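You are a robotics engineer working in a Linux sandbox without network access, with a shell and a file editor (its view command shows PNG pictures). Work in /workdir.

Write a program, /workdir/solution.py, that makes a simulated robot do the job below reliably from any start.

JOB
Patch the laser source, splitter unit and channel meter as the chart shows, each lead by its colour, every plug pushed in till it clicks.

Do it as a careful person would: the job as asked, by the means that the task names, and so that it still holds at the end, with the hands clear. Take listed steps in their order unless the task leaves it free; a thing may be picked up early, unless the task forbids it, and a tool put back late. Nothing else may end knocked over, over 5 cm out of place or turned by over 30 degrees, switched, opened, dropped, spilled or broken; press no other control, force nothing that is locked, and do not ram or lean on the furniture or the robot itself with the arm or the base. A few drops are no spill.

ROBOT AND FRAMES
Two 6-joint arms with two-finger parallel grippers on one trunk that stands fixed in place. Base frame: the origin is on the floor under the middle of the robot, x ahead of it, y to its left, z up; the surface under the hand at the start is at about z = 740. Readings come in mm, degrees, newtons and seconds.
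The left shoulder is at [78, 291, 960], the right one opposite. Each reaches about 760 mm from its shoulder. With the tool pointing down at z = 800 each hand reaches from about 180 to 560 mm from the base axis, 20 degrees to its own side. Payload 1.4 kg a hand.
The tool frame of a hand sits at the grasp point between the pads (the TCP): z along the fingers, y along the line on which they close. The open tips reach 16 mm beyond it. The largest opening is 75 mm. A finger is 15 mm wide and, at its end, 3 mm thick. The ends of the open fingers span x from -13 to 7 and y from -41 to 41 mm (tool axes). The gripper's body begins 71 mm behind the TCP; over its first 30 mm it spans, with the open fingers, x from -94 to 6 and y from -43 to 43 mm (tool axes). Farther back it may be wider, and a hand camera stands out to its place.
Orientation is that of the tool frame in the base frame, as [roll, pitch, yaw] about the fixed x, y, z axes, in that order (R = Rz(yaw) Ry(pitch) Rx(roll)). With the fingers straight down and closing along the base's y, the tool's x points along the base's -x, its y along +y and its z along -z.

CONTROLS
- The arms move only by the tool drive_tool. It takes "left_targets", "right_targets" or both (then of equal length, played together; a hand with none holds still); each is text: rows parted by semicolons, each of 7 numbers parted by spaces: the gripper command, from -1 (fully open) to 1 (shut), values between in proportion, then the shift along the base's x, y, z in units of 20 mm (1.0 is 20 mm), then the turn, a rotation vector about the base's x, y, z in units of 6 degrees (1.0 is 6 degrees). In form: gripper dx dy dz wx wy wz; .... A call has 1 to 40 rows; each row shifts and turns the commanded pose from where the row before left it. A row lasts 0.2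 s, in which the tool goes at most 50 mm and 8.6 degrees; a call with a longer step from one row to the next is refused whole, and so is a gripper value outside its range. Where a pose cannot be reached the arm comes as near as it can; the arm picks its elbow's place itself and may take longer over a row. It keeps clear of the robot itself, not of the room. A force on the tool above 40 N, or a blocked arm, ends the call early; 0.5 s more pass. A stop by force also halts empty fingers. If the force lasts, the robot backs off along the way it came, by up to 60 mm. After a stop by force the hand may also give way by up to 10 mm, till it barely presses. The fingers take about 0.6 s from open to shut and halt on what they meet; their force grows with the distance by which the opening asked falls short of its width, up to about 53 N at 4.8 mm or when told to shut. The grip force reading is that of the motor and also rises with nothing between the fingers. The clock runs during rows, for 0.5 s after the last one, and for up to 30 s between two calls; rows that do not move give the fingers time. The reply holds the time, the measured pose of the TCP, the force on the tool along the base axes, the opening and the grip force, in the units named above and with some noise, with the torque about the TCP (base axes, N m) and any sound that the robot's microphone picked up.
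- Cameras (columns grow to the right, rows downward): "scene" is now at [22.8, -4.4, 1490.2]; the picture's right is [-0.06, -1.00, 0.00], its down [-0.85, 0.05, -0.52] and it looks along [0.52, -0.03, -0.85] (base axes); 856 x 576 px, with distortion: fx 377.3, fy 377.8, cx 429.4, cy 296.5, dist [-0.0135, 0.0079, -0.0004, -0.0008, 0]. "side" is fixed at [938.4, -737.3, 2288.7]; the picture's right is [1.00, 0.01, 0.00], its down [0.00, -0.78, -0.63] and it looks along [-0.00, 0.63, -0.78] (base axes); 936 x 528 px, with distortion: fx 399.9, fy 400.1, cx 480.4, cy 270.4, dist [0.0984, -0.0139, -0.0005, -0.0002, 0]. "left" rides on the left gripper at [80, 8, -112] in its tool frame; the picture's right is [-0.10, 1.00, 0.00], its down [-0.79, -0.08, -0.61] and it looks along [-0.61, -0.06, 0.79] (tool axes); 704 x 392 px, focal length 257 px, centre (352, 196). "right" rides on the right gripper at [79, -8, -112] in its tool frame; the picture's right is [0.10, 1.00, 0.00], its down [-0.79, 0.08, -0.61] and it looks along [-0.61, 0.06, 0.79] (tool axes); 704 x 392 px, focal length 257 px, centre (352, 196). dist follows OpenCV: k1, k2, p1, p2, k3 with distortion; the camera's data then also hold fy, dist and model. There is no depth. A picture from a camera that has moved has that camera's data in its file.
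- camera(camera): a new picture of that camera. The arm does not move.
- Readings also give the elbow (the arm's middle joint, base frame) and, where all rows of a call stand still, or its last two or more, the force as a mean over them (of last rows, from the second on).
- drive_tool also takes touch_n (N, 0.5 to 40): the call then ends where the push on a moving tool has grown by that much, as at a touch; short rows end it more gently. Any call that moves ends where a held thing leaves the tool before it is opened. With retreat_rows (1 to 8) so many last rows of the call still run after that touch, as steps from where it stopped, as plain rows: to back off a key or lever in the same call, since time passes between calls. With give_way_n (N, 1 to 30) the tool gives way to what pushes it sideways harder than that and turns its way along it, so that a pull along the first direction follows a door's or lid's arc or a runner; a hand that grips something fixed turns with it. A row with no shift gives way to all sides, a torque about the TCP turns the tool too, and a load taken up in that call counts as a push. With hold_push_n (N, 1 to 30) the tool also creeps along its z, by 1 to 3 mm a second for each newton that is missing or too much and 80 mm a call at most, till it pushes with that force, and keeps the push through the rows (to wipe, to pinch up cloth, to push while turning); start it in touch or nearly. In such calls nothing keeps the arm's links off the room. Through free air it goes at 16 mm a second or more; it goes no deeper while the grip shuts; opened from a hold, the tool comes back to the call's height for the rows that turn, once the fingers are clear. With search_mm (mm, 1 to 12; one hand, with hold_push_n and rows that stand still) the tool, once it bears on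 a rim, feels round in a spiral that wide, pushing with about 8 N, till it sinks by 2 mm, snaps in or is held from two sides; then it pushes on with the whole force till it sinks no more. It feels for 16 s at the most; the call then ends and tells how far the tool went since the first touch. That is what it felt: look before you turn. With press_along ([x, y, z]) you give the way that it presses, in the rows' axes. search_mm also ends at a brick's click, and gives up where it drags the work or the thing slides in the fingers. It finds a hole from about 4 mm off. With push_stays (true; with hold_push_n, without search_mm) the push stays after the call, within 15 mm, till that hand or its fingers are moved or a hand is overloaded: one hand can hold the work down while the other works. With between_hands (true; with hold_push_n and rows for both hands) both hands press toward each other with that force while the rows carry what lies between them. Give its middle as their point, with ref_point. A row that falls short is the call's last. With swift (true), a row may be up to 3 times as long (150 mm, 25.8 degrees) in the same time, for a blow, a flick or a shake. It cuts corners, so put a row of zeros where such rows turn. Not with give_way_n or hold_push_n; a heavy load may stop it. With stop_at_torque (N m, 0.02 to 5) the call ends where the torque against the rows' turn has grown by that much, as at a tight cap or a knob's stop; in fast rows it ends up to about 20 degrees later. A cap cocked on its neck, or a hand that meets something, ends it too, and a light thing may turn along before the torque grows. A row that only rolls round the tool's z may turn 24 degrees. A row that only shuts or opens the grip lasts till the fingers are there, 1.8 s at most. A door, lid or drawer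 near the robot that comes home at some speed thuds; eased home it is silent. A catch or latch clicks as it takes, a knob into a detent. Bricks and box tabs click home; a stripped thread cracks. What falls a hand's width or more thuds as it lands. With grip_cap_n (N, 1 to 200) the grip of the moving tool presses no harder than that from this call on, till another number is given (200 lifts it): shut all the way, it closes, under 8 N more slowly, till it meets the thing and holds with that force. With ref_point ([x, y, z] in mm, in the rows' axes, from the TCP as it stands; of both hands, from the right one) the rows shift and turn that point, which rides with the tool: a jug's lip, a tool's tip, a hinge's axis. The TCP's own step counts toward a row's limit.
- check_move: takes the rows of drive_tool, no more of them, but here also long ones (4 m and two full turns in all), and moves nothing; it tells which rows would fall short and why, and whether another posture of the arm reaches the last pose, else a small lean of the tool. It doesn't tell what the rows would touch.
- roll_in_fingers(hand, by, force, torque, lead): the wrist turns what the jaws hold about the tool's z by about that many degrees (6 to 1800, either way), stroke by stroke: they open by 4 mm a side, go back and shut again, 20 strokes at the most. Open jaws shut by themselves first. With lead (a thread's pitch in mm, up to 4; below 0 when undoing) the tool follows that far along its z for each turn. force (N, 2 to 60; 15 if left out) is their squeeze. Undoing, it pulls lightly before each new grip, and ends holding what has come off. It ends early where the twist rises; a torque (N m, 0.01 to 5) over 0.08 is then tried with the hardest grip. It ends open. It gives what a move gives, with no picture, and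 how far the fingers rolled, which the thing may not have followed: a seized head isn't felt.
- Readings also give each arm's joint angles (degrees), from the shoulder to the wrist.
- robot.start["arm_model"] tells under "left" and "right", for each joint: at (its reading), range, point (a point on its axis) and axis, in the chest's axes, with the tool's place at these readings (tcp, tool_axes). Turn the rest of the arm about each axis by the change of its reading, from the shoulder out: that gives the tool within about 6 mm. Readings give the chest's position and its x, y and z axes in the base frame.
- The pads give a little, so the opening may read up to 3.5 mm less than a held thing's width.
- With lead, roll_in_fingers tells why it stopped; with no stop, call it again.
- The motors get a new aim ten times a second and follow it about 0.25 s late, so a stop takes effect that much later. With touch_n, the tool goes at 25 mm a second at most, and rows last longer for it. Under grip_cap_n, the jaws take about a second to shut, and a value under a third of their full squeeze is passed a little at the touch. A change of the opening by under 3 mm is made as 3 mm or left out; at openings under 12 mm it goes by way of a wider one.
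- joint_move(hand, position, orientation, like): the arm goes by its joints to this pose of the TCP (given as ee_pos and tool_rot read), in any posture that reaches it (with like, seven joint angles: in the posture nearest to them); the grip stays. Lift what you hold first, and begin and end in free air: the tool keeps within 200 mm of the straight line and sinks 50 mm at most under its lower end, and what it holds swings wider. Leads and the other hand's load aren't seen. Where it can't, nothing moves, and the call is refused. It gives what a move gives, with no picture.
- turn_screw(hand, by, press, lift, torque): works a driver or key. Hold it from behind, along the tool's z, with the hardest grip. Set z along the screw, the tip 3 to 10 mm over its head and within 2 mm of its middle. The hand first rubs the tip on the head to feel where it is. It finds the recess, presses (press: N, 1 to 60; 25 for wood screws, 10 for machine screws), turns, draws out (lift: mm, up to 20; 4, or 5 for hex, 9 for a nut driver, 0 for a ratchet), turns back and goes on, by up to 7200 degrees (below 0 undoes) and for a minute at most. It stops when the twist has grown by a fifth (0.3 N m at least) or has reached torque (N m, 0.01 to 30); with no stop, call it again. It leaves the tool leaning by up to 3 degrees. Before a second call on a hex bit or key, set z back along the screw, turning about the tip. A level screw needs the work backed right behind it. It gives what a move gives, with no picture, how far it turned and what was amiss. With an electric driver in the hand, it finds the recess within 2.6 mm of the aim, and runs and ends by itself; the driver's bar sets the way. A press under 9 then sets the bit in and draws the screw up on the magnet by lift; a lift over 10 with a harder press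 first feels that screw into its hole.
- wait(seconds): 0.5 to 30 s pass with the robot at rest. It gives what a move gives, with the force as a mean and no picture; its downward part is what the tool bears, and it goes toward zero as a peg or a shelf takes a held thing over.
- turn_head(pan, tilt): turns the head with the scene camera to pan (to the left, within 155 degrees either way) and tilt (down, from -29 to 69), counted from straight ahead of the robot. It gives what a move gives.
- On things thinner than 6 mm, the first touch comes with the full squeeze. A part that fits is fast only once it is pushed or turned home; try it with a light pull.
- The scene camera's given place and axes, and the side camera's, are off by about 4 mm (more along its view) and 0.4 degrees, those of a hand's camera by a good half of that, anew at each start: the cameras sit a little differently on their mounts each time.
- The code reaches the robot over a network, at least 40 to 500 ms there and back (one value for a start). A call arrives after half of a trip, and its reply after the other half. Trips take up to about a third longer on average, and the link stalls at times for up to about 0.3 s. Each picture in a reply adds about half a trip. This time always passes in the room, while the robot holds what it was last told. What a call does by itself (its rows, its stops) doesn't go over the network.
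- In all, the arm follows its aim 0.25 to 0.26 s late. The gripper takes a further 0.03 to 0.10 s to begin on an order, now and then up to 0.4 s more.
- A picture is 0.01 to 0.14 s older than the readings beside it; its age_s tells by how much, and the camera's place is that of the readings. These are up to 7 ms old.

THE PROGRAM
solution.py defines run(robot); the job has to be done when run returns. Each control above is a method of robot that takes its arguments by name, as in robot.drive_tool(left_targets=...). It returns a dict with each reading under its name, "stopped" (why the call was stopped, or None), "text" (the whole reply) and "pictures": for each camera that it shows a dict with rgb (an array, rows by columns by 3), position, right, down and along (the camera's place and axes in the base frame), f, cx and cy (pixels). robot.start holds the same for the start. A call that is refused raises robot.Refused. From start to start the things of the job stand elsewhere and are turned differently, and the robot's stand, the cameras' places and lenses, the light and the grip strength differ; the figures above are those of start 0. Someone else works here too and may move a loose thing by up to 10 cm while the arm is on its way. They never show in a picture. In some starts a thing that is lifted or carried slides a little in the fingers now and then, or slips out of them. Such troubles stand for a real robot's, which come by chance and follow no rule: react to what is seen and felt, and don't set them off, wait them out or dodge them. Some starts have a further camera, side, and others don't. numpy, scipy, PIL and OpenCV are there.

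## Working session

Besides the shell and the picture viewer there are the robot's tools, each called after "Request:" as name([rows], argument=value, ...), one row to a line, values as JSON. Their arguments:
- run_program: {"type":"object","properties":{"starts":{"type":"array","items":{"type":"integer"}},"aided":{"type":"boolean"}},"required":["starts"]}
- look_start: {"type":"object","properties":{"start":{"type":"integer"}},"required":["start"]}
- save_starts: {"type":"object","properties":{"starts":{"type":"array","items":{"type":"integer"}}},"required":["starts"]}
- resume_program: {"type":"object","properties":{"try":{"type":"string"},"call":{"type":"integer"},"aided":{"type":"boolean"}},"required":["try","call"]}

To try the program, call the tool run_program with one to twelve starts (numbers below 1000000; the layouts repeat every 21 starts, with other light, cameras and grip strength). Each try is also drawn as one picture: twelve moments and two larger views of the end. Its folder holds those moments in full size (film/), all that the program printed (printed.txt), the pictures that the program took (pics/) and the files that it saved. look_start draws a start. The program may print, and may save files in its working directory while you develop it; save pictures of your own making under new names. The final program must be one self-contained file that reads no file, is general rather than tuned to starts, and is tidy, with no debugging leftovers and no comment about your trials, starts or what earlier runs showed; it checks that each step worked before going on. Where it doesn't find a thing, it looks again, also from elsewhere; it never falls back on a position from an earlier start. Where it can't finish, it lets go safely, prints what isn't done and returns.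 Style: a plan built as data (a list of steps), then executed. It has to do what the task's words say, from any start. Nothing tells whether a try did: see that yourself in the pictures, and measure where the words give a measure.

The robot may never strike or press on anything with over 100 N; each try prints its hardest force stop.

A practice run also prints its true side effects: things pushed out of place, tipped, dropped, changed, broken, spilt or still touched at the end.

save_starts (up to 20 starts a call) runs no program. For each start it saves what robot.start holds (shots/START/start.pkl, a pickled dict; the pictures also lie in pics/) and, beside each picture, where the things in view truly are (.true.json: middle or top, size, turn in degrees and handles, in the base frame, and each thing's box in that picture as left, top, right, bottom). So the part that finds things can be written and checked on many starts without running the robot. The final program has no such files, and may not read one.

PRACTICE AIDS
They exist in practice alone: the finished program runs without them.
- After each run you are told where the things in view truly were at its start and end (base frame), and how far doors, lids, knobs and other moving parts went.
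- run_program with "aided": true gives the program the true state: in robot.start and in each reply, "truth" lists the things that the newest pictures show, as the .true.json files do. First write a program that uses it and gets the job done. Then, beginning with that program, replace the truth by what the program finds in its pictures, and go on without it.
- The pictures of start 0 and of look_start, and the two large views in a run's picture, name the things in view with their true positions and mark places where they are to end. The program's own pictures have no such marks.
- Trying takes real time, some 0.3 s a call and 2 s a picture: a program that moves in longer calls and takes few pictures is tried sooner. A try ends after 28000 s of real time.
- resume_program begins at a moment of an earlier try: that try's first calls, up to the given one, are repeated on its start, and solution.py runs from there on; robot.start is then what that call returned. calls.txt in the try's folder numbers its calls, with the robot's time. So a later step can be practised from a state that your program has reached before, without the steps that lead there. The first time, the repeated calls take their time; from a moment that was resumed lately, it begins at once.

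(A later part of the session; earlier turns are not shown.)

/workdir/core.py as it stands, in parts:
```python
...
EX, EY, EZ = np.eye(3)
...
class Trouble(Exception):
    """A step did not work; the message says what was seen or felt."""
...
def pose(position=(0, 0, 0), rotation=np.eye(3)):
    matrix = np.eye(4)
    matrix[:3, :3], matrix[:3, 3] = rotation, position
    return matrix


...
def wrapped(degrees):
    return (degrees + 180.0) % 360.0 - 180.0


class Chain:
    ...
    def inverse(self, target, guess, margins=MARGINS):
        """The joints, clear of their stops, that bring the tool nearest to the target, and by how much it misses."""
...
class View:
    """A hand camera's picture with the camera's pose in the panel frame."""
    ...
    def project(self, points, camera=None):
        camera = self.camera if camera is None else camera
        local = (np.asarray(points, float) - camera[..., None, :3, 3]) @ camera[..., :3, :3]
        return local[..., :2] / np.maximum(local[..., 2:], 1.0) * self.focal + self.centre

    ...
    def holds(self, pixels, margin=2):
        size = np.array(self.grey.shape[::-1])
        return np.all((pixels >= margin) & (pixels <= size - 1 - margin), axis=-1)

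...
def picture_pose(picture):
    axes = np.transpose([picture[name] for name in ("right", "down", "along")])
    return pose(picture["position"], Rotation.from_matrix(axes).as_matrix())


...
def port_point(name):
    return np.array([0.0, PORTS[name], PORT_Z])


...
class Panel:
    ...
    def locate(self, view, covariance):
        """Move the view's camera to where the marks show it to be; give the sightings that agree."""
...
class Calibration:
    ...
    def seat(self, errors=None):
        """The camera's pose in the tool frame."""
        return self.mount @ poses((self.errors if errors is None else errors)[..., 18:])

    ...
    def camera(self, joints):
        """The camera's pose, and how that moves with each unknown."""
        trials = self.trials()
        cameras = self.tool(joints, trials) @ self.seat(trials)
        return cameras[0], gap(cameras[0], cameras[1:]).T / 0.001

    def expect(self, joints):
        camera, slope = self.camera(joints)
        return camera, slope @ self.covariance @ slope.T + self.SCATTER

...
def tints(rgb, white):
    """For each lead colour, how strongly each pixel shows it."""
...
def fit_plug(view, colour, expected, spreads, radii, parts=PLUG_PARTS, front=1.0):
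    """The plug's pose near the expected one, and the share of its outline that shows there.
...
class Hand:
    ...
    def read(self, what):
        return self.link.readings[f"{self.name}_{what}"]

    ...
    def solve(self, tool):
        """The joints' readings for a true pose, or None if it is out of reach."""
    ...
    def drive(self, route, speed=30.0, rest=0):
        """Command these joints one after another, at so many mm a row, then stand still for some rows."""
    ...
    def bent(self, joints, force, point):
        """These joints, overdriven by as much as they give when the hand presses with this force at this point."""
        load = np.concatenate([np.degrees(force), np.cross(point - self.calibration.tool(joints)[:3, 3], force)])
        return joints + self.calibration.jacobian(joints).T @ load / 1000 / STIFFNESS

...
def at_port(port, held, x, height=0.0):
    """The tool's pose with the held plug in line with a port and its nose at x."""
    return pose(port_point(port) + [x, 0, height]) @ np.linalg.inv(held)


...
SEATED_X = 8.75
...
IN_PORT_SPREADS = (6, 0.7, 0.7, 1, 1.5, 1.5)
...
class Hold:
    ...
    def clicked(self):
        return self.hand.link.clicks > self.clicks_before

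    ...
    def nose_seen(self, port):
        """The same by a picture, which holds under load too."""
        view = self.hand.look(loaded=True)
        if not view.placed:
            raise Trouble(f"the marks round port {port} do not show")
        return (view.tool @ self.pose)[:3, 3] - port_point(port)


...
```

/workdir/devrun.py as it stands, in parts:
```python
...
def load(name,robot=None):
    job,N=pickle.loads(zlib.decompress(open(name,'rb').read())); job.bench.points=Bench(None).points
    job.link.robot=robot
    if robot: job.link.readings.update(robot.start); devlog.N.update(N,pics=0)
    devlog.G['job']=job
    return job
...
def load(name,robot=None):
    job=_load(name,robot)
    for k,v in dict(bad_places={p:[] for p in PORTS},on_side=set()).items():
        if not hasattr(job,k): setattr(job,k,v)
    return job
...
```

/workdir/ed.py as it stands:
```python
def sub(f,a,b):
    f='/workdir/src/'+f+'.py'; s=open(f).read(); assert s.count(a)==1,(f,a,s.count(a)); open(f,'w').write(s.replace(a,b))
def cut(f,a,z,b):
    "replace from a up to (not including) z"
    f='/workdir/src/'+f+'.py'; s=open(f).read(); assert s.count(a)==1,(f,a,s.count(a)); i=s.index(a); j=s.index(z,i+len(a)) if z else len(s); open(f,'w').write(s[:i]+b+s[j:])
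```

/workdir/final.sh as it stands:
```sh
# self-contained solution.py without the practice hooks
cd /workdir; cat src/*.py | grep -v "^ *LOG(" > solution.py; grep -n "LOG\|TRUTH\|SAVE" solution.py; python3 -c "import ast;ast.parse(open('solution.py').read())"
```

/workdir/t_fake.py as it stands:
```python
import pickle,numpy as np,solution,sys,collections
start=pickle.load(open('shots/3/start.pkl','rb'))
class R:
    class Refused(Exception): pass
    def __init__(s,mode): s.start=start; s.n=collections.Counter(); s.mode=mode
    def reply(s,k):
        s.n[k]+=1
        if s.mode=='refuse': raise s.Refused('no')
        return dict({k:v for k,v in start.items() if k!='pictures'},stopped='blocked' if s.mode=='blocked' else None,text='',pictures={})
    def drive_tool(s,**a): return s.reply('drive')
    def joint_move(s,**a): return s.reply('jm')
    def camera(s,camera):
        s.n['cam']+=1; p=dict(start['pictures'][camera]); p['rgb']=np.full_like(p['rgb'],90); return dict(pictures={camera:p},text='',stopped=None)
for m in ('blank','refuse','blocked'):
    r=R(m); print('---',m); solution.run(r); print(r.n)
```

```bash
cd /workdir && cat > t_short.py <<'E'
import sys,os,json,glob
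sys.path.insert(0,'/workdir')
import devrun
from core import *
from PIL import Image
run,state,ports=sys.argv[1],sys.argv[2],sys.argv[3].split(',')
job=devrun.load('runs/'+state)
fs=sorted(glob.glob(f'runs/{run}/pics/*_left.png')+glob.glob(f'runs/{run}/pics/*_right.png'),key=lambda f:int(os.path.basename(f).split('_')[0]))[2:]
calls=[i+1 for i,l in enumerate(open(f'runs/{run}/calls.txt')) if l.split()[3]=='camera']
for f,c in zip(fs,calls):
    if c<37: continue
    name=f.split('_')[-1][:-4]; h=job.hands[name]
    p=json.load(open(f[:-4]+'.json')); p['rgb']=np.array(Image.open(f).convert('RGB'))
    tool=picture_pose(p)@np.linalg.inv(h.mount)
    best=None
    for roll in (0,-90,90):
        way=tool[:3,3]-h.chain.points[0]; swing=-h.side*np.degrees(np.arctan2(way[1],way[0]))
        r=wrapped(swing+h.side*np.degrees(np.arctan2(-tool[0,1],tool[1,1])))
        q,miss=h.chain.inverse(tool,np.clip([swing,30,100,45,90,r+roll],h.chain.low,h.chain.high),(0,0))
        if miss<1: best=q;break
    if best is None: print(c,'ik'); continue
    cam,cov=h.calibration.expect(best); v=View(p,cam,best)
    v.placed=job.panel.locate(v,cov*16) is not None
    v.tool=v.camera@np.linalg.inv(h.calibration.seat()); v.tints=tints(v.rgb,h.white); v.hidden=np.zeros(v.grey.shape,bool)
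    out=[]
    if v.placed:
        for port in ports:
            if not v.holds(v.project([port_point(port)-25*EX,port_point(port)])).all(): continue
            fits=[fit_plug(v,job.chart[port],pose(port_point(port)+x*EX),IN_PORT_SPREADS,(4,3,2),front=-14) for x in (SEATED_X,3)]
            pl,sh=max(fits,key=lambda t:t[1])
            if sh>.55: out.append(f'{port}: {pl[0,3]:.2f} ({sh:.2f})')
    print(c,os.path.basename(f),'placed' if v.placed else '-',v.tool[:3,3].round(1),*out)
E
python3 t_short.py 058_start212 061_start212/st_36.pkl IN,OUT > /tmp/s212.txt; cat /tmp/s212.txt
```

```text
38 044_right.png placed [ -90.1 -268.5  170.7]
40 047_right.png placed [-226.7 -269.9  172.1]
43 050_left.png placed [-89.7 172.7 170.4]
45 053_left.png - [-34.   97.8 104.9]
48 056_left.png placed [-29.5  90.6  46.2]
56 065_left.png placed [-23.9  92.4  17.6]
68 080_left.png placed [-75.5 103.3 102.8]
70 082_left.png placed [-71.8 101.9 103.6]
73 086_left.png placed [-73.5  91.2  44.3]
79 093_left.png placed [-75.8  92.4  17. ]
82 096_left.png placed [-77.9  93.6  37.3]
88 104_left.png placed [-43.3 -38.9  53.8]
91 107_left.png placed [-34.6 -37.5  54.2]
93 109_left.png placed [-33.7 -37.7  53.6]
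98 115_left.png placed [-28.1 -37.5  53.7]
100 117_left.png placed [-25.4 -37.9  53. ]
112 133_left.png placed [-51.  -38.6 116.6]
114 136_left.png placed [-100.5 -156.6  104.5]
117 139_left.png placed [-104.2 -171.6   48.6]
122 144_left.png placed [-105.5 -168.7   17.3]
125 148_left.png placed [-108.2 -167.1   39.4]
132 156_left.png placed [-41.   75.   55.6] IN: -14.58 (0.93)
135 159_left.png placed [-33.5  74.8  52.7] IN: -9.76 (0.98)
137 161_left.png placed [-32.3  75.4  52.9] IN: -8.91 (0.98)
139 163_left.png placed [-33.7  76.3  52.8] IN: -9.51 (1.00)
141 166_left.png placed [-33.2  76.8  53.1] IN: -8.93 (0.98)
146 171_left.png placed [-28.   75.9  54.3] IN: -3.47 (1.00)
148 173_left.png placed [-28.   75.9  54.2] IN: -3.02 (1.00)
154 180_left.png placed [-38.3  76.1  54. ] IN: -13.91 (0.95)
157 183_left.png placed [-32.5  74.4  53.3] IN: -8.19 (0.98)
159 185_left.png placed [-30.6  74.9  53.7] IN: -6.58 (0.98)
161 187_left.png placed [-29.6  76.   53.8] IN: -5.01 (0.98)
163 189_left.png placed [-29.4  76.3  53.2] IN: -5.75 (0.98)
168 195_left.png placed [-27.8  76.7  51. ] IN: -6.02 (0.93)
170 197_left.png placed [-27.9  76.7  50.8] IN: -6.19 (0.93)
174 201_left.png placed [-38.8  78.7  51.2]
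177 205_left.png placed [-31.1  75.1  57.8] IN: -2.85 (0.90)
179 207_left.png placed [-30.8  75.1  55.3] IN: -5.49 (1.00)
181 209_left.png placed [-31.2  75.2  54.2] IN: -6.74 (0.98)
186 214_left.png placed [-27.9  73.5  53.8] IN: -4.63 (0.98)
188 216_left.png placed [-27.9  73.6  53.8] IN: -4.67 (0.95)
193 222_left.png placed [-38.1  77.9  52.4]
196 225_left.png placed [-31.2  75.9  57.9] IN: -3.77 (0.90)
198 227_left.png placed [-32.4  76.5  54.6] IN: -7.29 (1.00)
200 229_left.png placed [-31.1  76.1  54. ] IN: -6.74 (1.00)
202 231_left.png placed [-30.2  75.7  54. ] IN: -6.09 (1.00)
207 237_left.png placed [-26.   76.4  53.2] IN: -2.02 (0.98)
209 239_left.png placed [-22.9  76.4  53. ] IN: 0.38 (1.00)
217 248_left.png placed [-57.   76.2 118.1] IN: 8.24 (1.00)
219 250_left.png - [ -57.5 -161.1  107.4]
222 253_left.png placed [ -54.2 -195.5   50.9]
228 260_left.png placed [ -55.9 -196.6   19.6]
234 266_left.png placed [ -57.4 -194.6   35.5]
253 286_left.png placed [ -41.  -147.6   55.1]
256 290_left.png placed [ -34.6 -144.2   56.7]
258 292_left.png placed [ -32.8 -145.3   57.2]
260 294_left.png placed [ -32.6 -145.5   57.2]
262 296_left.png placed [ -32.6 -145.4   57.1]
267 301_left.png placed [ -27.6 -146.1   56.3]
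269 303_left.png placed [ -27.6 -146.1   56.2]
276 311_left.png placed [ -37.4 -146.2   56. ]
279 314_left.png placed [ -32.6 -146.9   56.1]
281 316_left.png placed [ -29.9 -145.7   55.1]
286 321_left.png placed [ -27.7 -144.4   52.6]
288 323_left.png placed [ -27.7 -144.4   52.5]
293 328_left.png placed [ -38.1 -143.8   53.5]
296 332_left.png placed [ -33.2 -148.5   59. ]
298 334_left.png placed [ -30.4 -147.5   57.2]
300 336_left.png placed [ -28.9 -146.3   57.1]
302 338_left.png placed [ -29.1 -146.6   56.8]
307 343_left.png placed [ -25.1 -146.    54.8]
309 345_left.png placed [ -22.8 -146.    54.7]
317 354_left.png placed [ -18.2 -144.6   96.9]
322 360_right.png placed [-150.8 -277.9  105.2]
325 363_right.png placed [-147.5 -261.    45.5]
331 369_right.png placed [-148.6 -261.2   17.4]
334 372_right.png placed [-149.1 -261.9   43.4]
342 381_right.png placed [ -42.5 -222.1   52.3]
345 384_right.png placed [ -35.  -219.6   54.4]
347 386_right.png placed [ -33.6 -221.    53.4]
349 388_right.png placed [ -33.4 -221.6   53.4]
351 390_right.png placed [ -33.2 -221.8   53.4]
356 395_right.png placed [ -31.3 -224.    53.2]
358 397_right.png placed [ -31.3 -224.    53.2]
365 405_right.png placed [ -40.1 -223.4   55.5]
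368 408_right.png placed [ -33.8 -220.5   55.2]
370 410_right.png placed [ -33.9 -220.6   55.2]
372 412_right.png placed [ -34.3 -220.7   53.9]
374 414_right.png placed [ -34.4 -220.7   53. ]
379 419_right.png placed [ -31.3 -221.4   52.2]
381 421_right.png placed [ -31.3 -221.4   52.2]
388 429_right.png placed [ -40.  -222.6   55.4]
391 432_right.png placed [ -35.3 -220.3   54.7]
393 434_right.png placed [ -34.8 -221.2   54.6]
395 436_right.png placed [ -33.7 -222.4   54.3]
400 441_right.png placed [ -29.3 -222.4   53.7]
402 443_right.png placed [ -26.7 -222.3   53.6]
412 454_right.png placed [ -57.4 -222.2  115.5] IN: 8.61 (0.98)
416 458_left.png - [-143.1  197.4  106.7]
419 462_left.png - [-143.  172.   45.]
424 467_left.png - [-143.7  169.7   17.3]
443 487_left.png - [-103.6  184.2  103.2]
446 490_left.png - [-132.4  162.    49.2]
456 500_left.png placed [-115.2  158.5   17.5] IN: -0.34 (1.00)
473 518_left.png - [-44.9 184.4 106. ]
476 521_left.png - [-47.  174.   62.1]
485 530_left.png - [-47.  173.   17.6]
492 537_left.png - [-49.5 174.   43.8]
511 557_left.png placed [-41.3  39.4  53.5] IN: 6.34 (0.97)
514 560_left.png placed [-33.8  37.3  53.7] IN: 5.41 (1.00)
516 562_left.png placed [-32.6  37.6  54.3] IN: 5.35 (0.98)
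521 567_left.png placed [-26.8  38.5  54.9] IN: 5.81 (1.00)
523 569_left.png placed [-26.8  38.5  54.9] IN: 6.24 (1.00)
530 576_left.png placed [-36.9  38.4  52.5] IN: 5.63 (1.00)
533 579_left.png placed [-33.1  35.6  51.9] IN: 5.08 (0.98)
535 582_left.png placed [-30.3  36.5  52.2] IN: 4.93 (0.98)
537 584_left.png placed [-29.4  36.9  52.9] IN: 6.54 (0.96)
539 586_left.png placed [-28.9  37.9  52.8] IN: 5.29 (1.00)
544 591_left.png placed [-25.   38.1  52.7] IN: 4.80 (1.00)
546 593_left.png placed [-21.8  38.2  52.5] IN: 5.36 (1.00)
555 602_left.png placed [-54.6  39.9 115.9] IN: 8.03 (1.00)
559 607_right.png - [-184.4   92.7  107.3]
562 610_right.png - [-186.5  105.7   51.7]
568 616_right.png - [-184.9  103.1   18.3]
571 619_right.png - [-187.   100.2   40. ]
580 629_right.png placed [-41.2 -75.3  52.4] IN: 7.13 (0.98)
583 632_right.png placed [-32.4 -75.4  54.1] IN: 7.35 (1.00)
585 634_right.png placed [-32.  -75.1  54.8] IN: 7.10 (1.00)
587 636_right.png placed [-31.9 -75.1  54.8] IN: 6.91 (0.98)
589 638_right.png placed [-31.2 -76.1  54.8] IN: 7.12 (1.00)
594 643_right.png placed [-26.5 -76.2  53.7] IN: 7.23 (1.00)
596 645_right.png placed [-23.8 -76.1  53.2] IN: 7.10 (1.00)
606 656_right.png placed [-46.1 -74.4 116.7] IN: 7.85 (1.00)
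610 660_left.png - [-51.9 250.5 108.5]
613 663_left.png - [-51.2 235.1  48.6]
619 669_left.png - [-49.5 230.8  17.4]
626 676_left.png - [-52.6 232.8  42.3]
650 701_left.png placed [-41.1   0.8  52.7] IN: 5.78 (1.00)
653 704_left.png placed [-34.   -0.3  54.3] IN: 4.89 (1.00)
655 706_left.png placed [-33.2  -0.4  52.8] IN: 5.34 (0.96)
660 711_left.png placed [-28.5   0.2  53.6] IN: 4.93 (1.00)
662 713_left.png placed [-26.    0.2  53.4] IN: 5.11 (1.00)
671 723_left.png placed [-55.6   1.6 116.7] IN: 8.45 (1.00)
675 727_right.png - [ -47.8 -353.8  109.3]
678 730_right.png - [ -44.  -342.    49.9]
684 736_right.png - [ -43.7 -344.3   17.7]
687 739_right.png - [ -47.2 -343.8   42.8]
694 746_right.png placed [ -40.7 -259.1   53.8]
697 749_right.png placed [ -35.3 -260.9   53. ]
699 751_right.png placed [ -33.1 -260.3   54.6]
704 757_right.png placed [ -28.4 -260.3   53.5]
706 759_right.png placed [ -25.5 -260.4   53.1]
714 767_right.png placed [ -56.2 -258.8  116.4]
716 769_right.png - [-178.4 -351.   104.9]
719 772_right.png - [-176.7 -343.9   46.7]
724 777_right.png - [-180.  -344.9   17.1]
727 780_right.png - [-183.2 -345.7   43. ]
736 790_right.png placed [ -41.6 -183.9   54.3]
739 793_right.png placed [ -34.8 -182.7   54.8]
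741 795_right.png placed [ -34.4 -184.3   54.2]
746 800_right.png placed [ -29.  -184.3   53.2]
748 802_right.png placed [ -24.4 -184.3   52.6]
756 810_right.png placed [ -57.  -184.   116.2] IN: 8.67 (1.00)
760 814_left.png - [-109.9  272.8  107.7]
763 817_left.png - [-105.8  263.9   48.3]
769 824_left.png - [-105.7  262.    17.4]
772 827_left.png - [-108.1  261.7   38.9]
779 834_left.png placed [-42.7 162.2  53. ] IN: 6.12 (1.00)
782 837_left.png placed [-34.5 159.2  54.5] IN: 5.90 (1.00) OUT: -6.45 (0.95)
784 839_left.png placed [-35.5 159.4  52.3] IN: 5.68 (1.00) OUT: -9.44 (0.95)
786 841_left.png placed [-33.3 159.2  53.1] IN: 5.68 (1.00) OUT: -7.14 (0.98)
788 843_left.png placed [-32.4 159.   52.5] IN: 6.17 (1.00) OUT: -6.97 (0.95)
793 848_left.png placed [-29.4 160.5  53.1] IN: 6.01 (1.00) OUT: -3.02 (1.00)
795 850_left.png placed [-27.7 160.9  52.6] IN: 5.60 (1.00) OUT: -1.91 (0.98)
806 862_left.png placed [-55.5 159.1 115.5] IN: 7.81 (1.00) OUT: 9.08 (1.00)
808 864_left.png placed [ -4.5 112.1 105.5] IN: 8.12 (1.00) OUT: 9.23 (1.00)
810 866_left.png placed [-20.6 -25.4  99.8] IN: 7.36 (1.00)
815 871_right.png placed [  -5.3 -199.2  106.3]
```

```bash
cd /workdir && grep -n "def press_home" -A 28 src/*.py; cat > exp_click.py <<'E'
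"""practice only: depth after each stroke, with several strokes after the click"""
import sys; sys.path.insert(0,'/workdir')
import devrun,core
from devrun import *
def press_home(hold, port, forces):
    hand = hold.hand
    base = hand.solve(at_port(port, hold.pose, SEATED_X + 1))
    if base is None: return False
    def stroke(force):
        why=''
        try: hand.drive([hand.bent(base, force * EX, port_point(port)), base], speed=18.0)
        except Trouble as t: why=str(t)
        try: seen=hold.nose_seen(port)
        except Trouble: seen=np.full(3,np.nan)
        LOG('STROKE',port,hand.name,force,'click' if hold.clicked() else '-','seen',seen,'read',hold.nose(port),why)
    for force in forces:
        stroke(force)
        if hold.clicked():
            for more in (4,8,12):
                if force+more<=39 or more==4: stroke(force+more)
            return True
        nose = hold.nose(port)
        if np.abs(nose[1:]).max() > (3 if nose[0] < 2 else 5):
            raise Trouble(f"the {hold.colour} plug has slid off the rim of port {port}")
        if hand.read("opening") < 2 or nose[0] > SEATED_X + 6: break
    return False
core.press_home=press_home
def run(robot): devrun.run(robot)
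E
cat src/*.py > core.py
printf "import sys; sys.path.insert(0,'/workdir')\nimport exp_click\ndef run(robot): exp_click.run(robot)\n" > solution.py
```

```text
src/f_work.py:315:def press_home(hold, port, forces):
src/f_work.py-316-    """Push in ever firmer strokes till the latch clicks, then once more; tell whether it clicked."""
src/f_work.py-317-    hand = hold.hand
src/f_work.py-318-    base = hand.solve(at_port(port, hold.pose, SEATED_X + 1))
src/f_work.py-319-    if base is None:
src/f_work.py-320-        return False
src/f_work.py-321-
src/f_work.py-322-    def stroke(force):
src/f_work.py-323-        with suppress(Trouble):  # at the top of a firm stroke the arm may count as blocked
src/f_work.py-324-            hand.drive([hand.bent(base, force * EX, port_point(port)), base], speed=18.0)
src/f_work.py-325-        LOG('  stroke', force, hold.nose(port), int(hold.clicked()), TRUTH(hold.colour, pose(port_point(port))))
src/f_work.py-326-
src/f_work.py-327-    for force in forces:
src/f_work.py-328-        stroke(force)
src/f_work.py-329-        if hold.clicked():
src/f_work.py-330-            stroke(force + 4)
src/f_work.py-331-            return True
src/f_work.py-332-        nose = hold.nose(port)
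src/f_work.py-333-        if np.abs(nose[1:]).max() > (3 if nose[0] < 2 else 5):
src/f_work.py-334-            raise Trouble(f"the {hold.colour} plug has slid off the rim of port {port}")
src/f_work.py-335-        if hand.read("opening") < 2 or nose[0] > SEATED_X + 6:
src/f_work.py-336-            break
src/f_work.py-337-    return False
src/f_work.py-338-
src/f_work.py-339-
src/f_work.py-340-def depth_in_port(view, colour, port):
src/f_work.py-341-    """How deep a plug of this colour sits in the port, or None if none shows there."""
src/f_work.py-342-    fits = [fit_plug(view, colour, pose(port_point(port) + x * EX), IN_PORT_SPREADS, (4, 3, 2), front=-14)
src/f_work.py-343-            for x in (SEATED_X, 3)]
```

Request:
run_program(starts=[212,225,226,228,229,230], aided=true)

```text
start 212: the program ran to its end; ended at 848 s after 664 calls; force stops 0; side effects: none; picture: runs/064_start212/film.png
truly, at the start (base frame, mm): red test lead middle [323.0, -50.0, 742.0]; red test plug middle [320.0, 179.0, 745.0], turned 1.0 degrees; red test plug middle [327.0, -278.0, 745.0], turned -179.0 degrees; yellow test lead middle [392.0, 135.0, 742.0]; yellow test plug middle [383.0, 363.0, 745.0], turned 2.0 degrees; yellow test plug middle [400.0, -93.0, 745.0], turned -178.0 degrees; blue test lead middle [361.0, 40.0, 742.0]; blue test plug middle [362.0, 269.0, 745.0], turned 0.0 degrees; blue test plug middle [360.0, -189.0, 745.0], turned 180.0 degrees; green test lead middle [471.0, -63.0, 742.0]; green test plug middle [482.0, 165.0, 745.0], turned -3.0 degrees; green test plug middle [461.0, -291.0, 745.0], turned 177.0 degrees; orange test lead middle [457.0, 107.0, 742.0]; orange test plug middle [458.0, 335.0, 745.0], turned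 0.0 degrees; orange test plug middle [453.0, -121.0, 747.0], turned 177.0 degrees; splice deck middle [360.0, -690.0, 746.0], turned -93.0 degrees
truly, at the end (base frame, mm): red test lead middle [375.0, -50.0, 761.0]; red test plug middle [488.0, -1.0, 782.0], turned -90.0 degrees; red test plug middle [488.0, -109.0, 782.0], turned -90.0 degrees; yellow test lead middle [378.0, 167.0, 759.0]; yellow test plug middle [488.0, 235.0, 782.0], turned -90.0 degrees; yellow test plug middle [488.0, 151.0, 782.0], turned -90.0 degrees; blue test lead middle [387.0, -6.0, 757.0]; blue test plug middle [488.0, 113.0, 782.0], turned -90.0 degrees; blue test plug middle [488.0, -147.0, 782.0], turned -90.0 degrees; green test lead middle [389.0, -75.0, 756.0]; green test plug middle [488.0, 37.0, 782.0], turned -90.0 degrees; green test plug middle [488.0, -185.0, 782.0], turned -90.0 degrees; orange test lead middle [396.0, 51.0, 759.0]; orange test plug middle [488.0, 75.0, 782.0], turned -90.0 degrees; orange test plug middle [488.0, -71.0, 782.0], turned -90.0 degrees; splice deck middle [360.0, -690.0, 746.0], turned -93.0 degrees
All ten plugs are home.

start 225: the program ran to its end; ended at 1552 s after 1004 calls; force stops 0; side effects: none; picture: runs/064_start225/film.png
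truly, at the start (base frame, mm): red test lead middle [454.0, 143.0, 742.0]; red test plug middle [415.0, 368.0, 745.0], turned 10.0 degrees; red test plug middle [489.0, -82.0, 748.0], turned -171.0 degrees; yellow test lead middle [346.0, 85.0, 742.0]; yellow test plug middle [334.0, 313.0, 745.0], turned 3.0 degrees; yellow test plug middle [358.0, -143.0, 745.0], turned -177.0 degrees; blue test lead middle [383.0, -64.0, 742.0]; blue test plug middle [374.0, 164.0, 745.0], turned 2.0 degrees; blue test plug middle [393.0, -293.0, 745.0], turned -178.0 degrees; green test lead middle [420.0, 47.0, 742.0]; green test plug middle [396.0, 271.0, 745.0], turned 19.0 degrees; green test plug middle [420.0, -181.0, 745.0], turned 180.0 degrees; orange test lead middle [498.0, 6.0, 742.0]; orange test plug middle [494.0, 235.0, 745.0], turned 1.0 degrees; orange test plug middle [502.0, -222.0, 745.0], turned -179.0 degrees; splice deck middle [360.0, -690.0, 746.0], turned -93.0 degrees
truly, at the end (base frame, mm): red test lead middle [408.0, -32.0, 771.0]; red test plug middle [488.0, -1.0, 782.0], turned -90.0 degrees; red test plug middle [488.0, -109.0, 782.0], turned 90.0 degrees; yellow test lead middle [389.0, 148.0, 758.0]; yellow test plug middle [488.0, 235.0, 782.0], turned -90.0 degrees; yellow test plug middle [488.0, 151.0, 782.0], turned -90.0 degrees; blue test lead middle [395.0, -32.0, 755.0]; blue test plug middle [488.0, 113.0, 782.0], turned -90.0 degrees; blue test plug middle [488.0, -147.0, 782.0], turned -90.0 degrees; green test lead middle [412.0, -45.0, 760.0]; green test plug middle [488.0, 37.0, 782.0], turned -90.0 degrees; green test plug middle [488.0, -185.0, 782.0], turned -90.0 degrees; orange test lead middle [395.0, -9.0,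 757.0]; orange test plug middle [488.0, 75.0, 782.0], turned -90.0 degrees; orange test plug middle [488.0, -71.0, 782.0], turned -90.0 degrees; splice deck middle [360.0, -690.0, 746.0], turned -93.0 degrees
port B: the fingers do not come down beside the red plug
port 2: the grip on the orange plug is 13.8 mm wide
port B: the red plug lies on its narrow side
port B: the red plug lies on its broad side
All ten plugs are home.

start 226: the program ran to its end; ended at 1054 s after 781 calls; force stops 0; side effects: none; picture: runs/064_start226/film.png
truly, at the start (base frame, mm): red test lead middle [300.0, 112.0, 742.0]; red test plug middle [297.0, 340.0, 745.0], turned 1.0 degrees; red test plug middle [303.0, -117.0, 745.0], turned -179.0 degrees; yellow test lead middle [370.0, 141.0, 742.0]; yellow test plug middle [374.0, 369.0, 745.0], turned -1.0 degrees; yellow test plug middle [366.0, -88.0, 745.0], turned 179.0 degrees; blue test lead middle [451.0, 181.0, 742.0]; blue test plug middle [415.0, 407.0, 745.0], turned 7.0 degrees; blue test plug middle [488.0, -44.0, 745.0], turned -173.0 degrees; green test lead middle [412.0, 47.0, 742.0]; green test plug middle [428.0, 274.0, 746.0], turned -13.0 degrees; green test plug middle [404.0, -181.0, 745.0], turned 177.0 degrees; orange test lead middle [478.0, -27.0, 742.0]; orange test plug middle [471.0, 202.0, 745.0], turned 2.0 degrees; orange test plug middle [486.0, -255.0, 745.0], turned -178.0 degrees; splice deck middle [360.0, -640.0, 746.0], turned -93.0 degrees
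truly, at the end (base frame, mm): red test lead middle [388.0, 43.0, 761.0]; red test plug middle [488.0, 49.0, 783.0], turned -90.0 degrees; red test plug middle [488.0, -59.0, 782.0], turned -90.0 degrees; yellow test lead middle [406.0, 188.0, 757.0]; yellow test plug middle [488.0, 285.0, 783.0], turned -90.0 degrees; yellow test plug middle [488.0, 201.0, 782.0], turned -90.0 degrees; blue test lead middle [414.0, 63.0, 757.0]; blue test plug middle [488.0, 163.0, 782.0], turned -90.0 degrees; blue test plug middle [488.0, -97.0, 782.0], turned -90.0 degrees; green test lead middle [419.0, 23.0, 756.0]; green test plug middle [488.0, 87.0, 782.0], turned -90.0 degrees; green test plug middle [488.0, -135.0, 782.0], turned -91.0 degrees; orange test lead middle [428.0, 4.0, 756.0]; orange test plug middle [488.0, 125.0, 782.0], turned -90.0 degrees; orange test plug middle [488.0, -21.0, 782.0], turned -90.0 degrees; splice deck middle [360.0, -640.0, 746.0], turned -93.0 degrees
port C: the grip on the blue plug is 0.0 mm wide
All ten plugs are home.

start 228: the program ran to its end; ended at 1416 s after 1108 calls; force stops 0; side effects: none; picture: runs/064_start228/film.png
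truly, at the start (base frame, mm): red test lead middle [288.0, -61.0, 742.0]; red test plug middle [282.0, 167.0, 745.0], turned 1.0 degrees; red test plug middle [293.0, -290.0, 745.0], turned -179.0 degrees; yellow test lead middle [328.0, 99.0, 742.0]; yellow test plug middle [344.0, 327.0, 745.0], turned -5.0 degrees; yellow test plug middle [313.0, -129.0, 745.0], turned 176.0 degrees; blue test lead middle [332.0, 22.0, 743.0]; blue test plug middle [331.0, 249.0, 745.0], turned -2.0 degrees; blue test plug middle [331.0, -207.0, 745.0], turned 180.0 degrees; green test lead middle [433.0, 85.0, 742.0]; green test plug middle [436.0, 314.0, 745.0], turned -1.0 degrees; green test plug middle [431.0, -143.0, 745.0], turned 180.0 degrees; orange test lead middle [431.0, -1.0, 742.0]; orange test plug middle [404.0, 226.0, 745.0], turned 7.0 degrees; orange test plug middle [458.0, -228.0, 745.0], turned -173.0 degrees
truly, at the end (base frame, mm): red test lead middle [325.0, -50.0, 762.0]; red test plug middle [438.0, -1.0, 782.0], turned -90.0 degrees; red test plug middle [438.0, -109.0, 782.0], turned -90.0 degrees; yellow test lead middle [377.0, 149.0, 758.0]; yellow test plug middle [438.0, 235.0, 781.0], turned -90.0 degrees; yellow test plug middle [438.0, 151.0, 782.0], turned -90.0 degrees; blue test lead middle [345.0, -8.0, 758.0]; blue test plug middle [438.0, 113.0, 782.0], turned -90.0 degrees; blue test plug middle [438.0, -147.0, 782.0], turned -90.0 degrees; green test lead middle [357.0, -46.0, 762.0]; green test plug middle [438.0, 37.0, 782.0], turned -90.0 degrees; green test plug middle [438.0, -185.0, 782.0], turned 90.0 degrees; orange test lead middle [365.0, -32.0, 760.0]; orange test plug middle [438.0, 75.0, 782.0], turned -90.0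 degrees; orange test plug middle [438.0, -71.0, 782.0], turned 90.0 degrees; splice deck middle [310.0, -690.0, 746.0], turned -93.0 degrees
port A: the orange plug lies on its narrow side
port D: the green plug lies on its narrow side
port D: the grip on the green plug is 14.0 mm wide
port D: the grip on the green plug is 14.0 mm wide
port D: the grip on the green plug is 14.0 mm wide
port D: the grip on the green plug is 14.3 mm wide
port D: the green plug lies on its broad side
port OUT: the yellow plug lies on its narrow side
All ten plugs are home.

start 229: the program ran to its end; ended at 884 s after 741 calls; force stops 0; side effects: none; picture: runs/064_start229/film.png
truly, at the start (base frame, mm): red test lead middle [301.0, 78.0, 742.0]; red test plug middle [323.0, 305.0, 745.0], turned -5.0 degrees; red test plug middle [280.0, -150.0, 745.0], turned 175.0 degrees; yellow test lead middle [323.0, 176.0, 742.0]; yellow test plug middle [303.0, 403.0, 745.0], turned 5.0 degrees; yellow test plug middle [341.0, -52.0, 745.0], turned -175.0 degrees; blue test lead middle [364.0, 68.0, 742.0]; blue test plug middle [383.0, 296.0, 745.0], turned -5.0 degrees; blue test plug middle [344.0, -159.0, 745.0], turned 175.0 degrees; green test lead middle [451.0, 227.0, 742.0]; green test plug middle [426.0, 454.0, 745.0], turned 6.0 degrees; green test plug middle [476.0, 0.0, 745.0], turned -174.0 degrees; orange test lead middle [490.0, 23.0, 742.0]; orange test plug middle [464.0, 250.0, 745.0], turned 7.0 degrees; orange test plug middle [516.0, -204.0, 745.0], turned -173.0 degrees
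truly, at the end (base frame, mm): red test lead middle [388.0, 64.0, 760.0]; red test plug middle [488.0, 99.0, 782.0], turned -90.0 degrees; red test plug middle [488.0, -9.0, 782.0], turned 90.0 degrees; yellow test lead middle [384.0, 249.0, 760.0]; yellow test plug middle [488.0, 335.0, 782.0], turned -90.0 degrees; yellow test plug middle [488.0, 251.0, 782.0], turned -90.0 degrees; blue test lead middle [386.0, 76.0, 758.0]; blue test plug middle [488.0, 213.0, 782.0], turned -90.0 degrees; blue test plug middle [488.0, -47.0, 782.0], turned -90.0 degrees; green test lead middle [408.0, 68.0, 758.0]; green test plug middle [488.0, 137.0, 782.0], turned -90.0 degrees; green test plug middle [488.0, -85.0, 782.0], turned -90.0 degrees; orange test lead middle [418.0, 43.0, 760.0]; orange test plug middle [488.0, 175.0, 782.0], turned -90.0 degrees; orange test plug middle [488.0, 29.0, 782.0], turned -90.0 degrees; splice deck middle [360.0, -590.0, 746.0], turned -93.0 degrees
All ten plugs are home.

start 230: the program ran to its end; ended at 974 s after 778 calls; force stops 0; side effects: none; picture: runs/064_start230/film.png
truly, at the start (base frame, mm): red test lead middle [311.0, -71.0, 742.0]; red test plug middle [300.0, 157.0, 745.0], turned 3.0 degrees; red test plug middle [322.0, -299.0, 745.0], turned -177.0 degrees; yellow test lead middle [329.0, 60.0, 742.0]; yellow test plug middle [317.0, 288.0, 745.0], turned 3.0 degrees; yellow test plug middle [341.0, -168.0, 745.0], turned -177.0 degrees; blue test lead middle [372.0, -4.0, 742.0]; blue test plug middle [365.0, 225.0, 745.0], turned 2.0 degrees; blue test plug middle [379.0, -232.0, 745.0], turned -178.0 degrees; green test lead middle [406.0, 28.0, 742.0]; green test plug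 middle [402.0, 256.0, 745.0], turned 1.0 degrees; green test plug middle [410.0, -201.0, 745.0], turned -179.0 degrees; orange test lead middle [520.0, -49.0, 742.0]; orange test plug middle [512.0, 180.0, 745.0], turned 3.0 degrees; orange test plug middle [531.0, -277.0, 745.0], turned -175.0 degrees
truly, at the end (base frame, mm): red test lead middle [371.0, -71.0, 758.0]; red test plug middle [488.0, -1.0, 782.0], turned -90.0 degrees; red test plug middle [488.0, -109.0, 782.0], turned -90.0 degrees; yellow test lead middle [387.0, 147.0, 761.0]; yellow test plug middle [488.0, 235.0, 782.0], turned -90.0 degrees; yellow test plug middle [488.0, 151.0, 782.0], turned -90.0 degrees; blue test lead middle [386.0, -22.0, 757.0]; blue test plug middle [488.0, 113.0, 782.0], turned -89.0 degrees; blue test plug middle [488.0, -147.0, 782.0], turned -90.0 degrees; green test lead middle [400.0, -38.0, 758.0]; green test plug middle [488.0, 37.0, 783.0], turned -90.0 degrees; green test plug middle [488.0, -185.0, 782.0], turned -90.0 degrees; orange test lead middle [416.0, -57.0, 760.0]; orange test plug middle [488.0, 75.0, 782.0], turned -90.0 degrees; orange test plug middle [488.0, -71.0, 782.0], turned -90.0 degrees; splice deck middle [360.0, -690.0, 746.0], turned -93.0 degrees
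All ten plugs are home.
```

```bash
cd /workdir; sh final.sh; cmp solution.py sol_058.py && echo "final restored"; python3 - <<'E'
import re,glob,numpy as np
for f in sorted(glob.glob('runs/064_start*/dev.txt')):
    print(f)
    rows={}
    for l in open(f):
        m=re.search(r'STROKE (\S+) (\S+) (\d+) (\S+) seen \[(.*?)\] read \[(.*?)\](.*)',l)
        if m: rows.setdefault(m[1],[]).append((int(m[3]),m[4],float(m[5].split()[0]),float(m[6].split()[0]),m[7].strip()))
    for p,r in rows.items():
        last=r[-1][2]
        print(f'  {p:3s}',' '.join(f"{a}{'*' if b=='click' else ''}:{c-last:+.2f}{'!' if e else ''}" for a,b,c,d,e in r),f' end {last:.2f}')
E
```

```text
final restored
runs/064_start212/dev.txt
  3   12:-5.15 17:-4.77 22:-2.44 27*:+0.07 31*:+0.03! 35*:+0.02! 39*:+0.00!  end 10.60
  IN  12:-4.74 17:-4.31 22*:+0.03 26*:+0.04 30*:-0.03! 34*:+0.00!  end 11.52
  A   12:-5.03 17:-4.09 22*:-0.24 26*:-0.17 30*:-0.10 34*:+0.00!  end 10.80
  C   12:-4.80 17:-4.37 22*:-0.22 26*:+0.04 30*:-0.01! 34*:+0.00!  end 9.39
  1   12*:-0.57 16*:+0.01 20*:-0.01 24*:+0.00  end 8.96
  4   12:-4.00 17*:-0.07 21*:-0.06 25*:+0.01 29*:+0.00  end 9.58
  2   12:-4.37 17:-2.39 22*:+0.03 26*:+0.00 30*:+0.02! 34*:+0.00!  end 10.47
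  D   12*:-0.28 16*:-0.03 20*:-0.05 24*:+0.00  end 10.28
  B   12*:-0.04 16*:+0.00 20*:-0.01 24*:+0.00  end 11.36
  OUT 12*:-0.86 16*:+0.20 20*:+0.15 24*:+0.00  end 8.18
runs/064_start225/dev.txt
  A   12*:+0.00 16*:+0.00 20*:+0.00 24*:+0.00  end 8.40
  4   12:-4.94 17:-3.96 22*:+0.06 26*:+0.09 30*:+0.12 34*:+0.00!  end 9.71
  2   12:-2.02 17*:-0.02 21*:+0.00 25*:+0.02 29*:+0.00!  end 7.65
  3   12:-5.06 17:-4.68 22*:-0.39 26*:-0.03 30*:-0.03! 34*:+0.00!  end 9.27
  IN  12:-5.28 17:-4.59 22:-2.53 27*:+0.01! 31*:+0.05! 35*:-0.01! 39*:+0.00!  end 10.20
  B   12:-4.52 17:-2.86 22*:+0.02 26*:-0.01 30*:+0.00! 34*:+0.00!  end 9.79
  D   12*:-0.08 16*:+0.02 20*:-0.01 24*:+0.00  end 10.21
  OUT 12*:-0.52 16*:-0.32 20*:-0.26 24*:+0.00  end 10.33
  1   12*:-1.45 16*:-0.04 20*:+0.00 24*:+0.00  end 8.59
  C   12:-4.07 17*:-0.72 21*:-0.08 25*:-0.03 29*:+0.00!  end 9.13
runs/064_start226/dev.txt
  IN  12:-4.81 17:-4.70 22:-4.03 27*:-0.04! 31*:-0.06! 35*:-0.07! 39*:+0.00!  end 10.26
  C   12:-5.08 17:-4.95 22:-4.04 27*:+0.12 31*:+0.04! 35*:+0.03! 39*:+0.00!  end 10.14
  2   12*:-1.40 16*:-1.03 20*:+0.05 24*:+0.00  end 8.04
  D   12:-4.86 17:-2.22 22*:+0.00 26*:-0.05! 30*:+0.00! 34*:+0.00!  end 9.23
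  B   12*:-0.03 16*:-0.03 20*:-0.01 24*:+0.00  end 10.67
  1   12:-4.93 17:-4.83 22:-2.58 27*:-0.01 31*:-0.02! 35*:-0.02! 39*:+0.00!  end 9.44
  3   12:-5.56 17:-5.02 22:-4.50 27*:+0.05 31*:-0.01! 35*:+0.02! 39*:+0.00!  end 9.79
  4   12:-4.69 17:-4.25 22*:+0.07 26*:+0.08 30*:+0.01! 34*:+0.00!  end 10.58
  OUT 12:-4.55 17:-4.28 22:-3.89 27*:-0.73! 31*:-0.30! 35*:+0.34! 39*:+0.00!  end 9.17
  A   12:-4.31 17*:-0.01 21*:-0.03 25*:-0.01 29*:+0.00  end 9.51
runs/064_start228/dev.txt
  2   12:-1.86 17*:+0.00 21*:+0.00 25*:+0.00 29*:+0.00  end 8.51
  IN  12:-5.31 17:-5.17 22:-4.40 27*:-0.83! 31*:-0.01! 35*:+0.01! 39*:+0.00!  end 10.04
  A   12:-5.53 17:-4.59 22:-4.00 27*:-0.01 31*:+0.01 35*:+0.02 39*:+0.00!  end 9.93
  3   12:-5.29 17:-4.59 22:-4.19 27*:+0.08 31*:+0.10 35*:-0.02! 39*:+0.00!  end 11.07
  D   12:-3.96 17:-3.85 22*:-1.04 26*:+0.01 30*:+0.02! 34*:+0.00!  end 8.71
  4   12:-4.71 17:-2.67 22*:+0.08 26*:+0.09 30*:+0.09 34*:+0.00!  end 9.15
  OUT 12:-5.81 17:-4.93 22:-4.06 27*:-0.45! 31*:-0.36! 35*:-0.05! 39*:+0.00!  end 9.42
  1   12:-2.46 17*:-1.63 21*:-0.02 25*:+0.00 29*:+0.00!  end 9.43
  B   12:-5.28 17:-5.17 22:-4.84 27*:-0.06 31*:-0.05! 35*:-0.03! 39*:+0.00!  end 10.13
  C   12:-5.69 17:-5.02 22:-4.32 27*:-0.84 31*:-0.97 35*:-0.79 39*:+0.00!  end 8.81
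runs/064_start229/dev.txt
  2   12:-4.41 17:-4.35 22*:+0.00 26*:-0.01! 30*:+0.00! 34*:+0.00!  end 9.64
  D   12*:-1.39 16*:-0.01 20*:-0.09 24*:+0.00  end 9.24
  1   12:-3.65 17:-1.94 22*:+0.00 26*:-0.01! 30*:-0.01! 34*:+0.00!  end 8.88
  C   12:-4.69 17:-4.91 22*:-0.41 26*:-0.43 30*:+0.07 34*:+0.00!  end 8.95
  IN  12*:+0.01 16*:-0.01 20*:+0.00 24*:+0.00  end 8.36
  4   12:-1.62 17*:-0.03 21*:+0.01 25*:+0.02 29*:+0.00!  end 10.12
  A   12*:-0.07 16*:-0.06 20*:-0.04 24*:+0.00  end 9.93
  3   12*:-0.05 16*:+0.00 20*:-0.01 24*:+0.00  end 10.55
  OUT 12*:+0.45 16*:-0.06 20*:-0.01 24*:+0.00  end 8.26
  B   12:-5.00 17:-4.49 22*:+0.04 26*:+0.05 30*:-0.02 34*:+0.00!  end 10.67
runs/064_start230/dev.txt
  D   12:-4.07 17:-3.90 22*:-0.01 26*:-0.05! 30*:-0.05! 34*:+0.00!  end 7.33
  C   12:-4.97 17:-4.19 22*:-0.01 26*:+0.02 30*:-0.07! 34*:+0.00!  end 11.28
  2   12:-3.38 17*:-0.04 21*:-0.03 25*:-0.02 29*:+0.00  end 10.14
  1   12:-5.59 17:-4.53 22*:-0.07 26*:-0.07 30*:-0.06 34*:+0.00  end 10.89
  IN  12:-5.06 17:-4.41 22:-4.21 27*:+0.02! 31*:-0.01! 35*:+0.01! 39*:+0.00!  end 9.55
  3   12:-4.87 17:-4.50 22*:-0.08 26*:-0.05 30*:-0.07! 34*:+0.00!  end 9.09
  4   12:-5.28 17:-4.72 22:-3.97 27*:+0.13 31*:-0.05! 35*:-0.09! 39*:+0.00!  end 10.45
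  OUT 12*:+0.37 16*:-0.34 20*:-0.30 24*:+0.00  end 9.24
  B   12:-4.72 17:-4.63 22:-1.93 27*:-0.14 31*:-0.03! 35*:+0.04! 39*:+0.00!  end 9.39
  A   12:-3.73 17:-1.91 22*:+0.00 26*:+0.03 30*:+0.02! 34*:+0.00!  end 9.30
```

```bash
cd /workdir && python3 - <<'E'
from ed import *
sub('f_work','''    """Push in ever firmer strokes till the latch clicks, then once more; tell whether it clicked."""''',
 '''    """Push in ever firmer strokes till the latch clicks, and on from there to the stop; tell whether it clicked."""''')
sub('f_work','''            stroke(force + 4)
''','''            for more in FOLLOW_THROUGH:
                stroke(min(force + more, HARDEST_STROKE))
''')
E
grep -n "RIM_X *=\|SEATED_X *=\|^FLAT_WIDTHS\|^SQUARE_WIDTH\|^IN_PORT_SPREADS" src/*.py; sed -n 1,32p src/f_work.py
```

```text
src/f_work.py:5:RIM_X = -1.6
src/f_work.py:6:SEATED_X = 8.75
src/f_work.py:10:IN_PORT_SPREADS = (6, 0.7, 0.7, 1, 1.5, 1.5)
src/f_work.py:14:FLAT_WIDTHS = (9.6, 10.8)  # as the opening reads across a plug's wide way
src/f_work.py:15:SQUARE_WIDTH = 11.8


# ---------------------------------------------------------------- taking, laying down and plugging in

RIM_X = -1.6
SEATED_X = 8.75
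HELD_SPREADS = (0.2, 0.5, 3, 1, 8, 1)
HELD_SEEMING = pose(0.55 * EZ, turn("y", -2))  # the ribs on a held plug's rear make it show this far off
OFFERED_SPREADS = (2, 2, 1.5, 1, 1.5, 4)
IN_PORT_SPREADS = (6, 0.7, 0.7, 1, 1.5, 1.5)
LOOSE_GAPE = 22.0
BRUSH_GAPE = 1.0
TAKING_TILT = 30
FLAT_WIDTHS = (9.6, 10.8)  # as the opening reads across a plug's wide way
SQUARE_WIDTH = 11.8


def find_near(bench, hand, colour, plug):
    """Look down, and give the pose of the plug that was seen here, or None if it has been moved away."""
    view = hand.look()
    others = [other for other in bench.loose(colour) if apart(other, plug) > 30]
    found = [seen for seen in bench.update(view)[colour] if all(apart(seen, other) > 25 for other in others)]
    found.sort(key=lambda seen: apart(seen, plug))
    if found and apart(found[0], plug) < 30:
        return found[0]
    fitted, share = fit_lying(view, colour, plug, LYING_SPREADS, (10, 6, 3, 2))
    LOG('  find_near', [round(apart(f, plug)) for f in found], share, apart(fitted, plug))
    bench.forget(colour, plug)
    shows = share > (0.15 if bench.covered(colour, fitted) else 0.45)
    if shows or found:
        plug = fitted if shows else found[0]
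        bench.forget(colour, plug)
```

```bash
cd /workdir && python3 - <<'E'
from ed import *
sub('f_work','''SEATED_X = 8.75
''','''SEATED_X = 8.75
FOLLOW_THROUGH = (6, 12)  # newtons beyond the click, which comes a little before the plug's stop
HARDEST_STROKE = 39
''')
E
sh final.sh; diff sol_058.py solution.py; awk 'length>120' solution.py; python3 lint.py | head -3; python3 t_fake.py 2>&1 | tail -5; cp solution.py sol_065.py; rm -rf src_bak9; cp -r src src_bak9; cmp solution.py sol_065.py
```

```text
1335a1336,1337
> FOLLOW_THROUGH = (6, 12)  # newtons beyond the click, which comes a little before the plug's stop
> HARDEST_STROKE = 39
1630c1632
<     """Push in ever firmer strokes till the latch clicks, then once more; tell whether it clicked."""
---
>     """Push in ever firmer strokes till the latch clicks, and on from there to the stop; tell whether it clicked."""
1643c1645,1646
<             stroke(force + 4)
---
>             for more in FOLLOW_THROUGH:
>                 stroke(min(force + more, HARDEST_STROKE))
once: []
long patching_order 34
nodoc: ['__init__', 'forward', '__init__', '__init__', 'call', '__init__', '__init__', 'report']
calibrate: the left arm stopped: blocked
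park: the left arm stopped: blocked
park: the right arm stopped: blocked
Not done: no plug is in OUT, IN, 1, 2, 3, 4, A, B, C, D.
Counter({'drive': 10, 'jm': 9})
```

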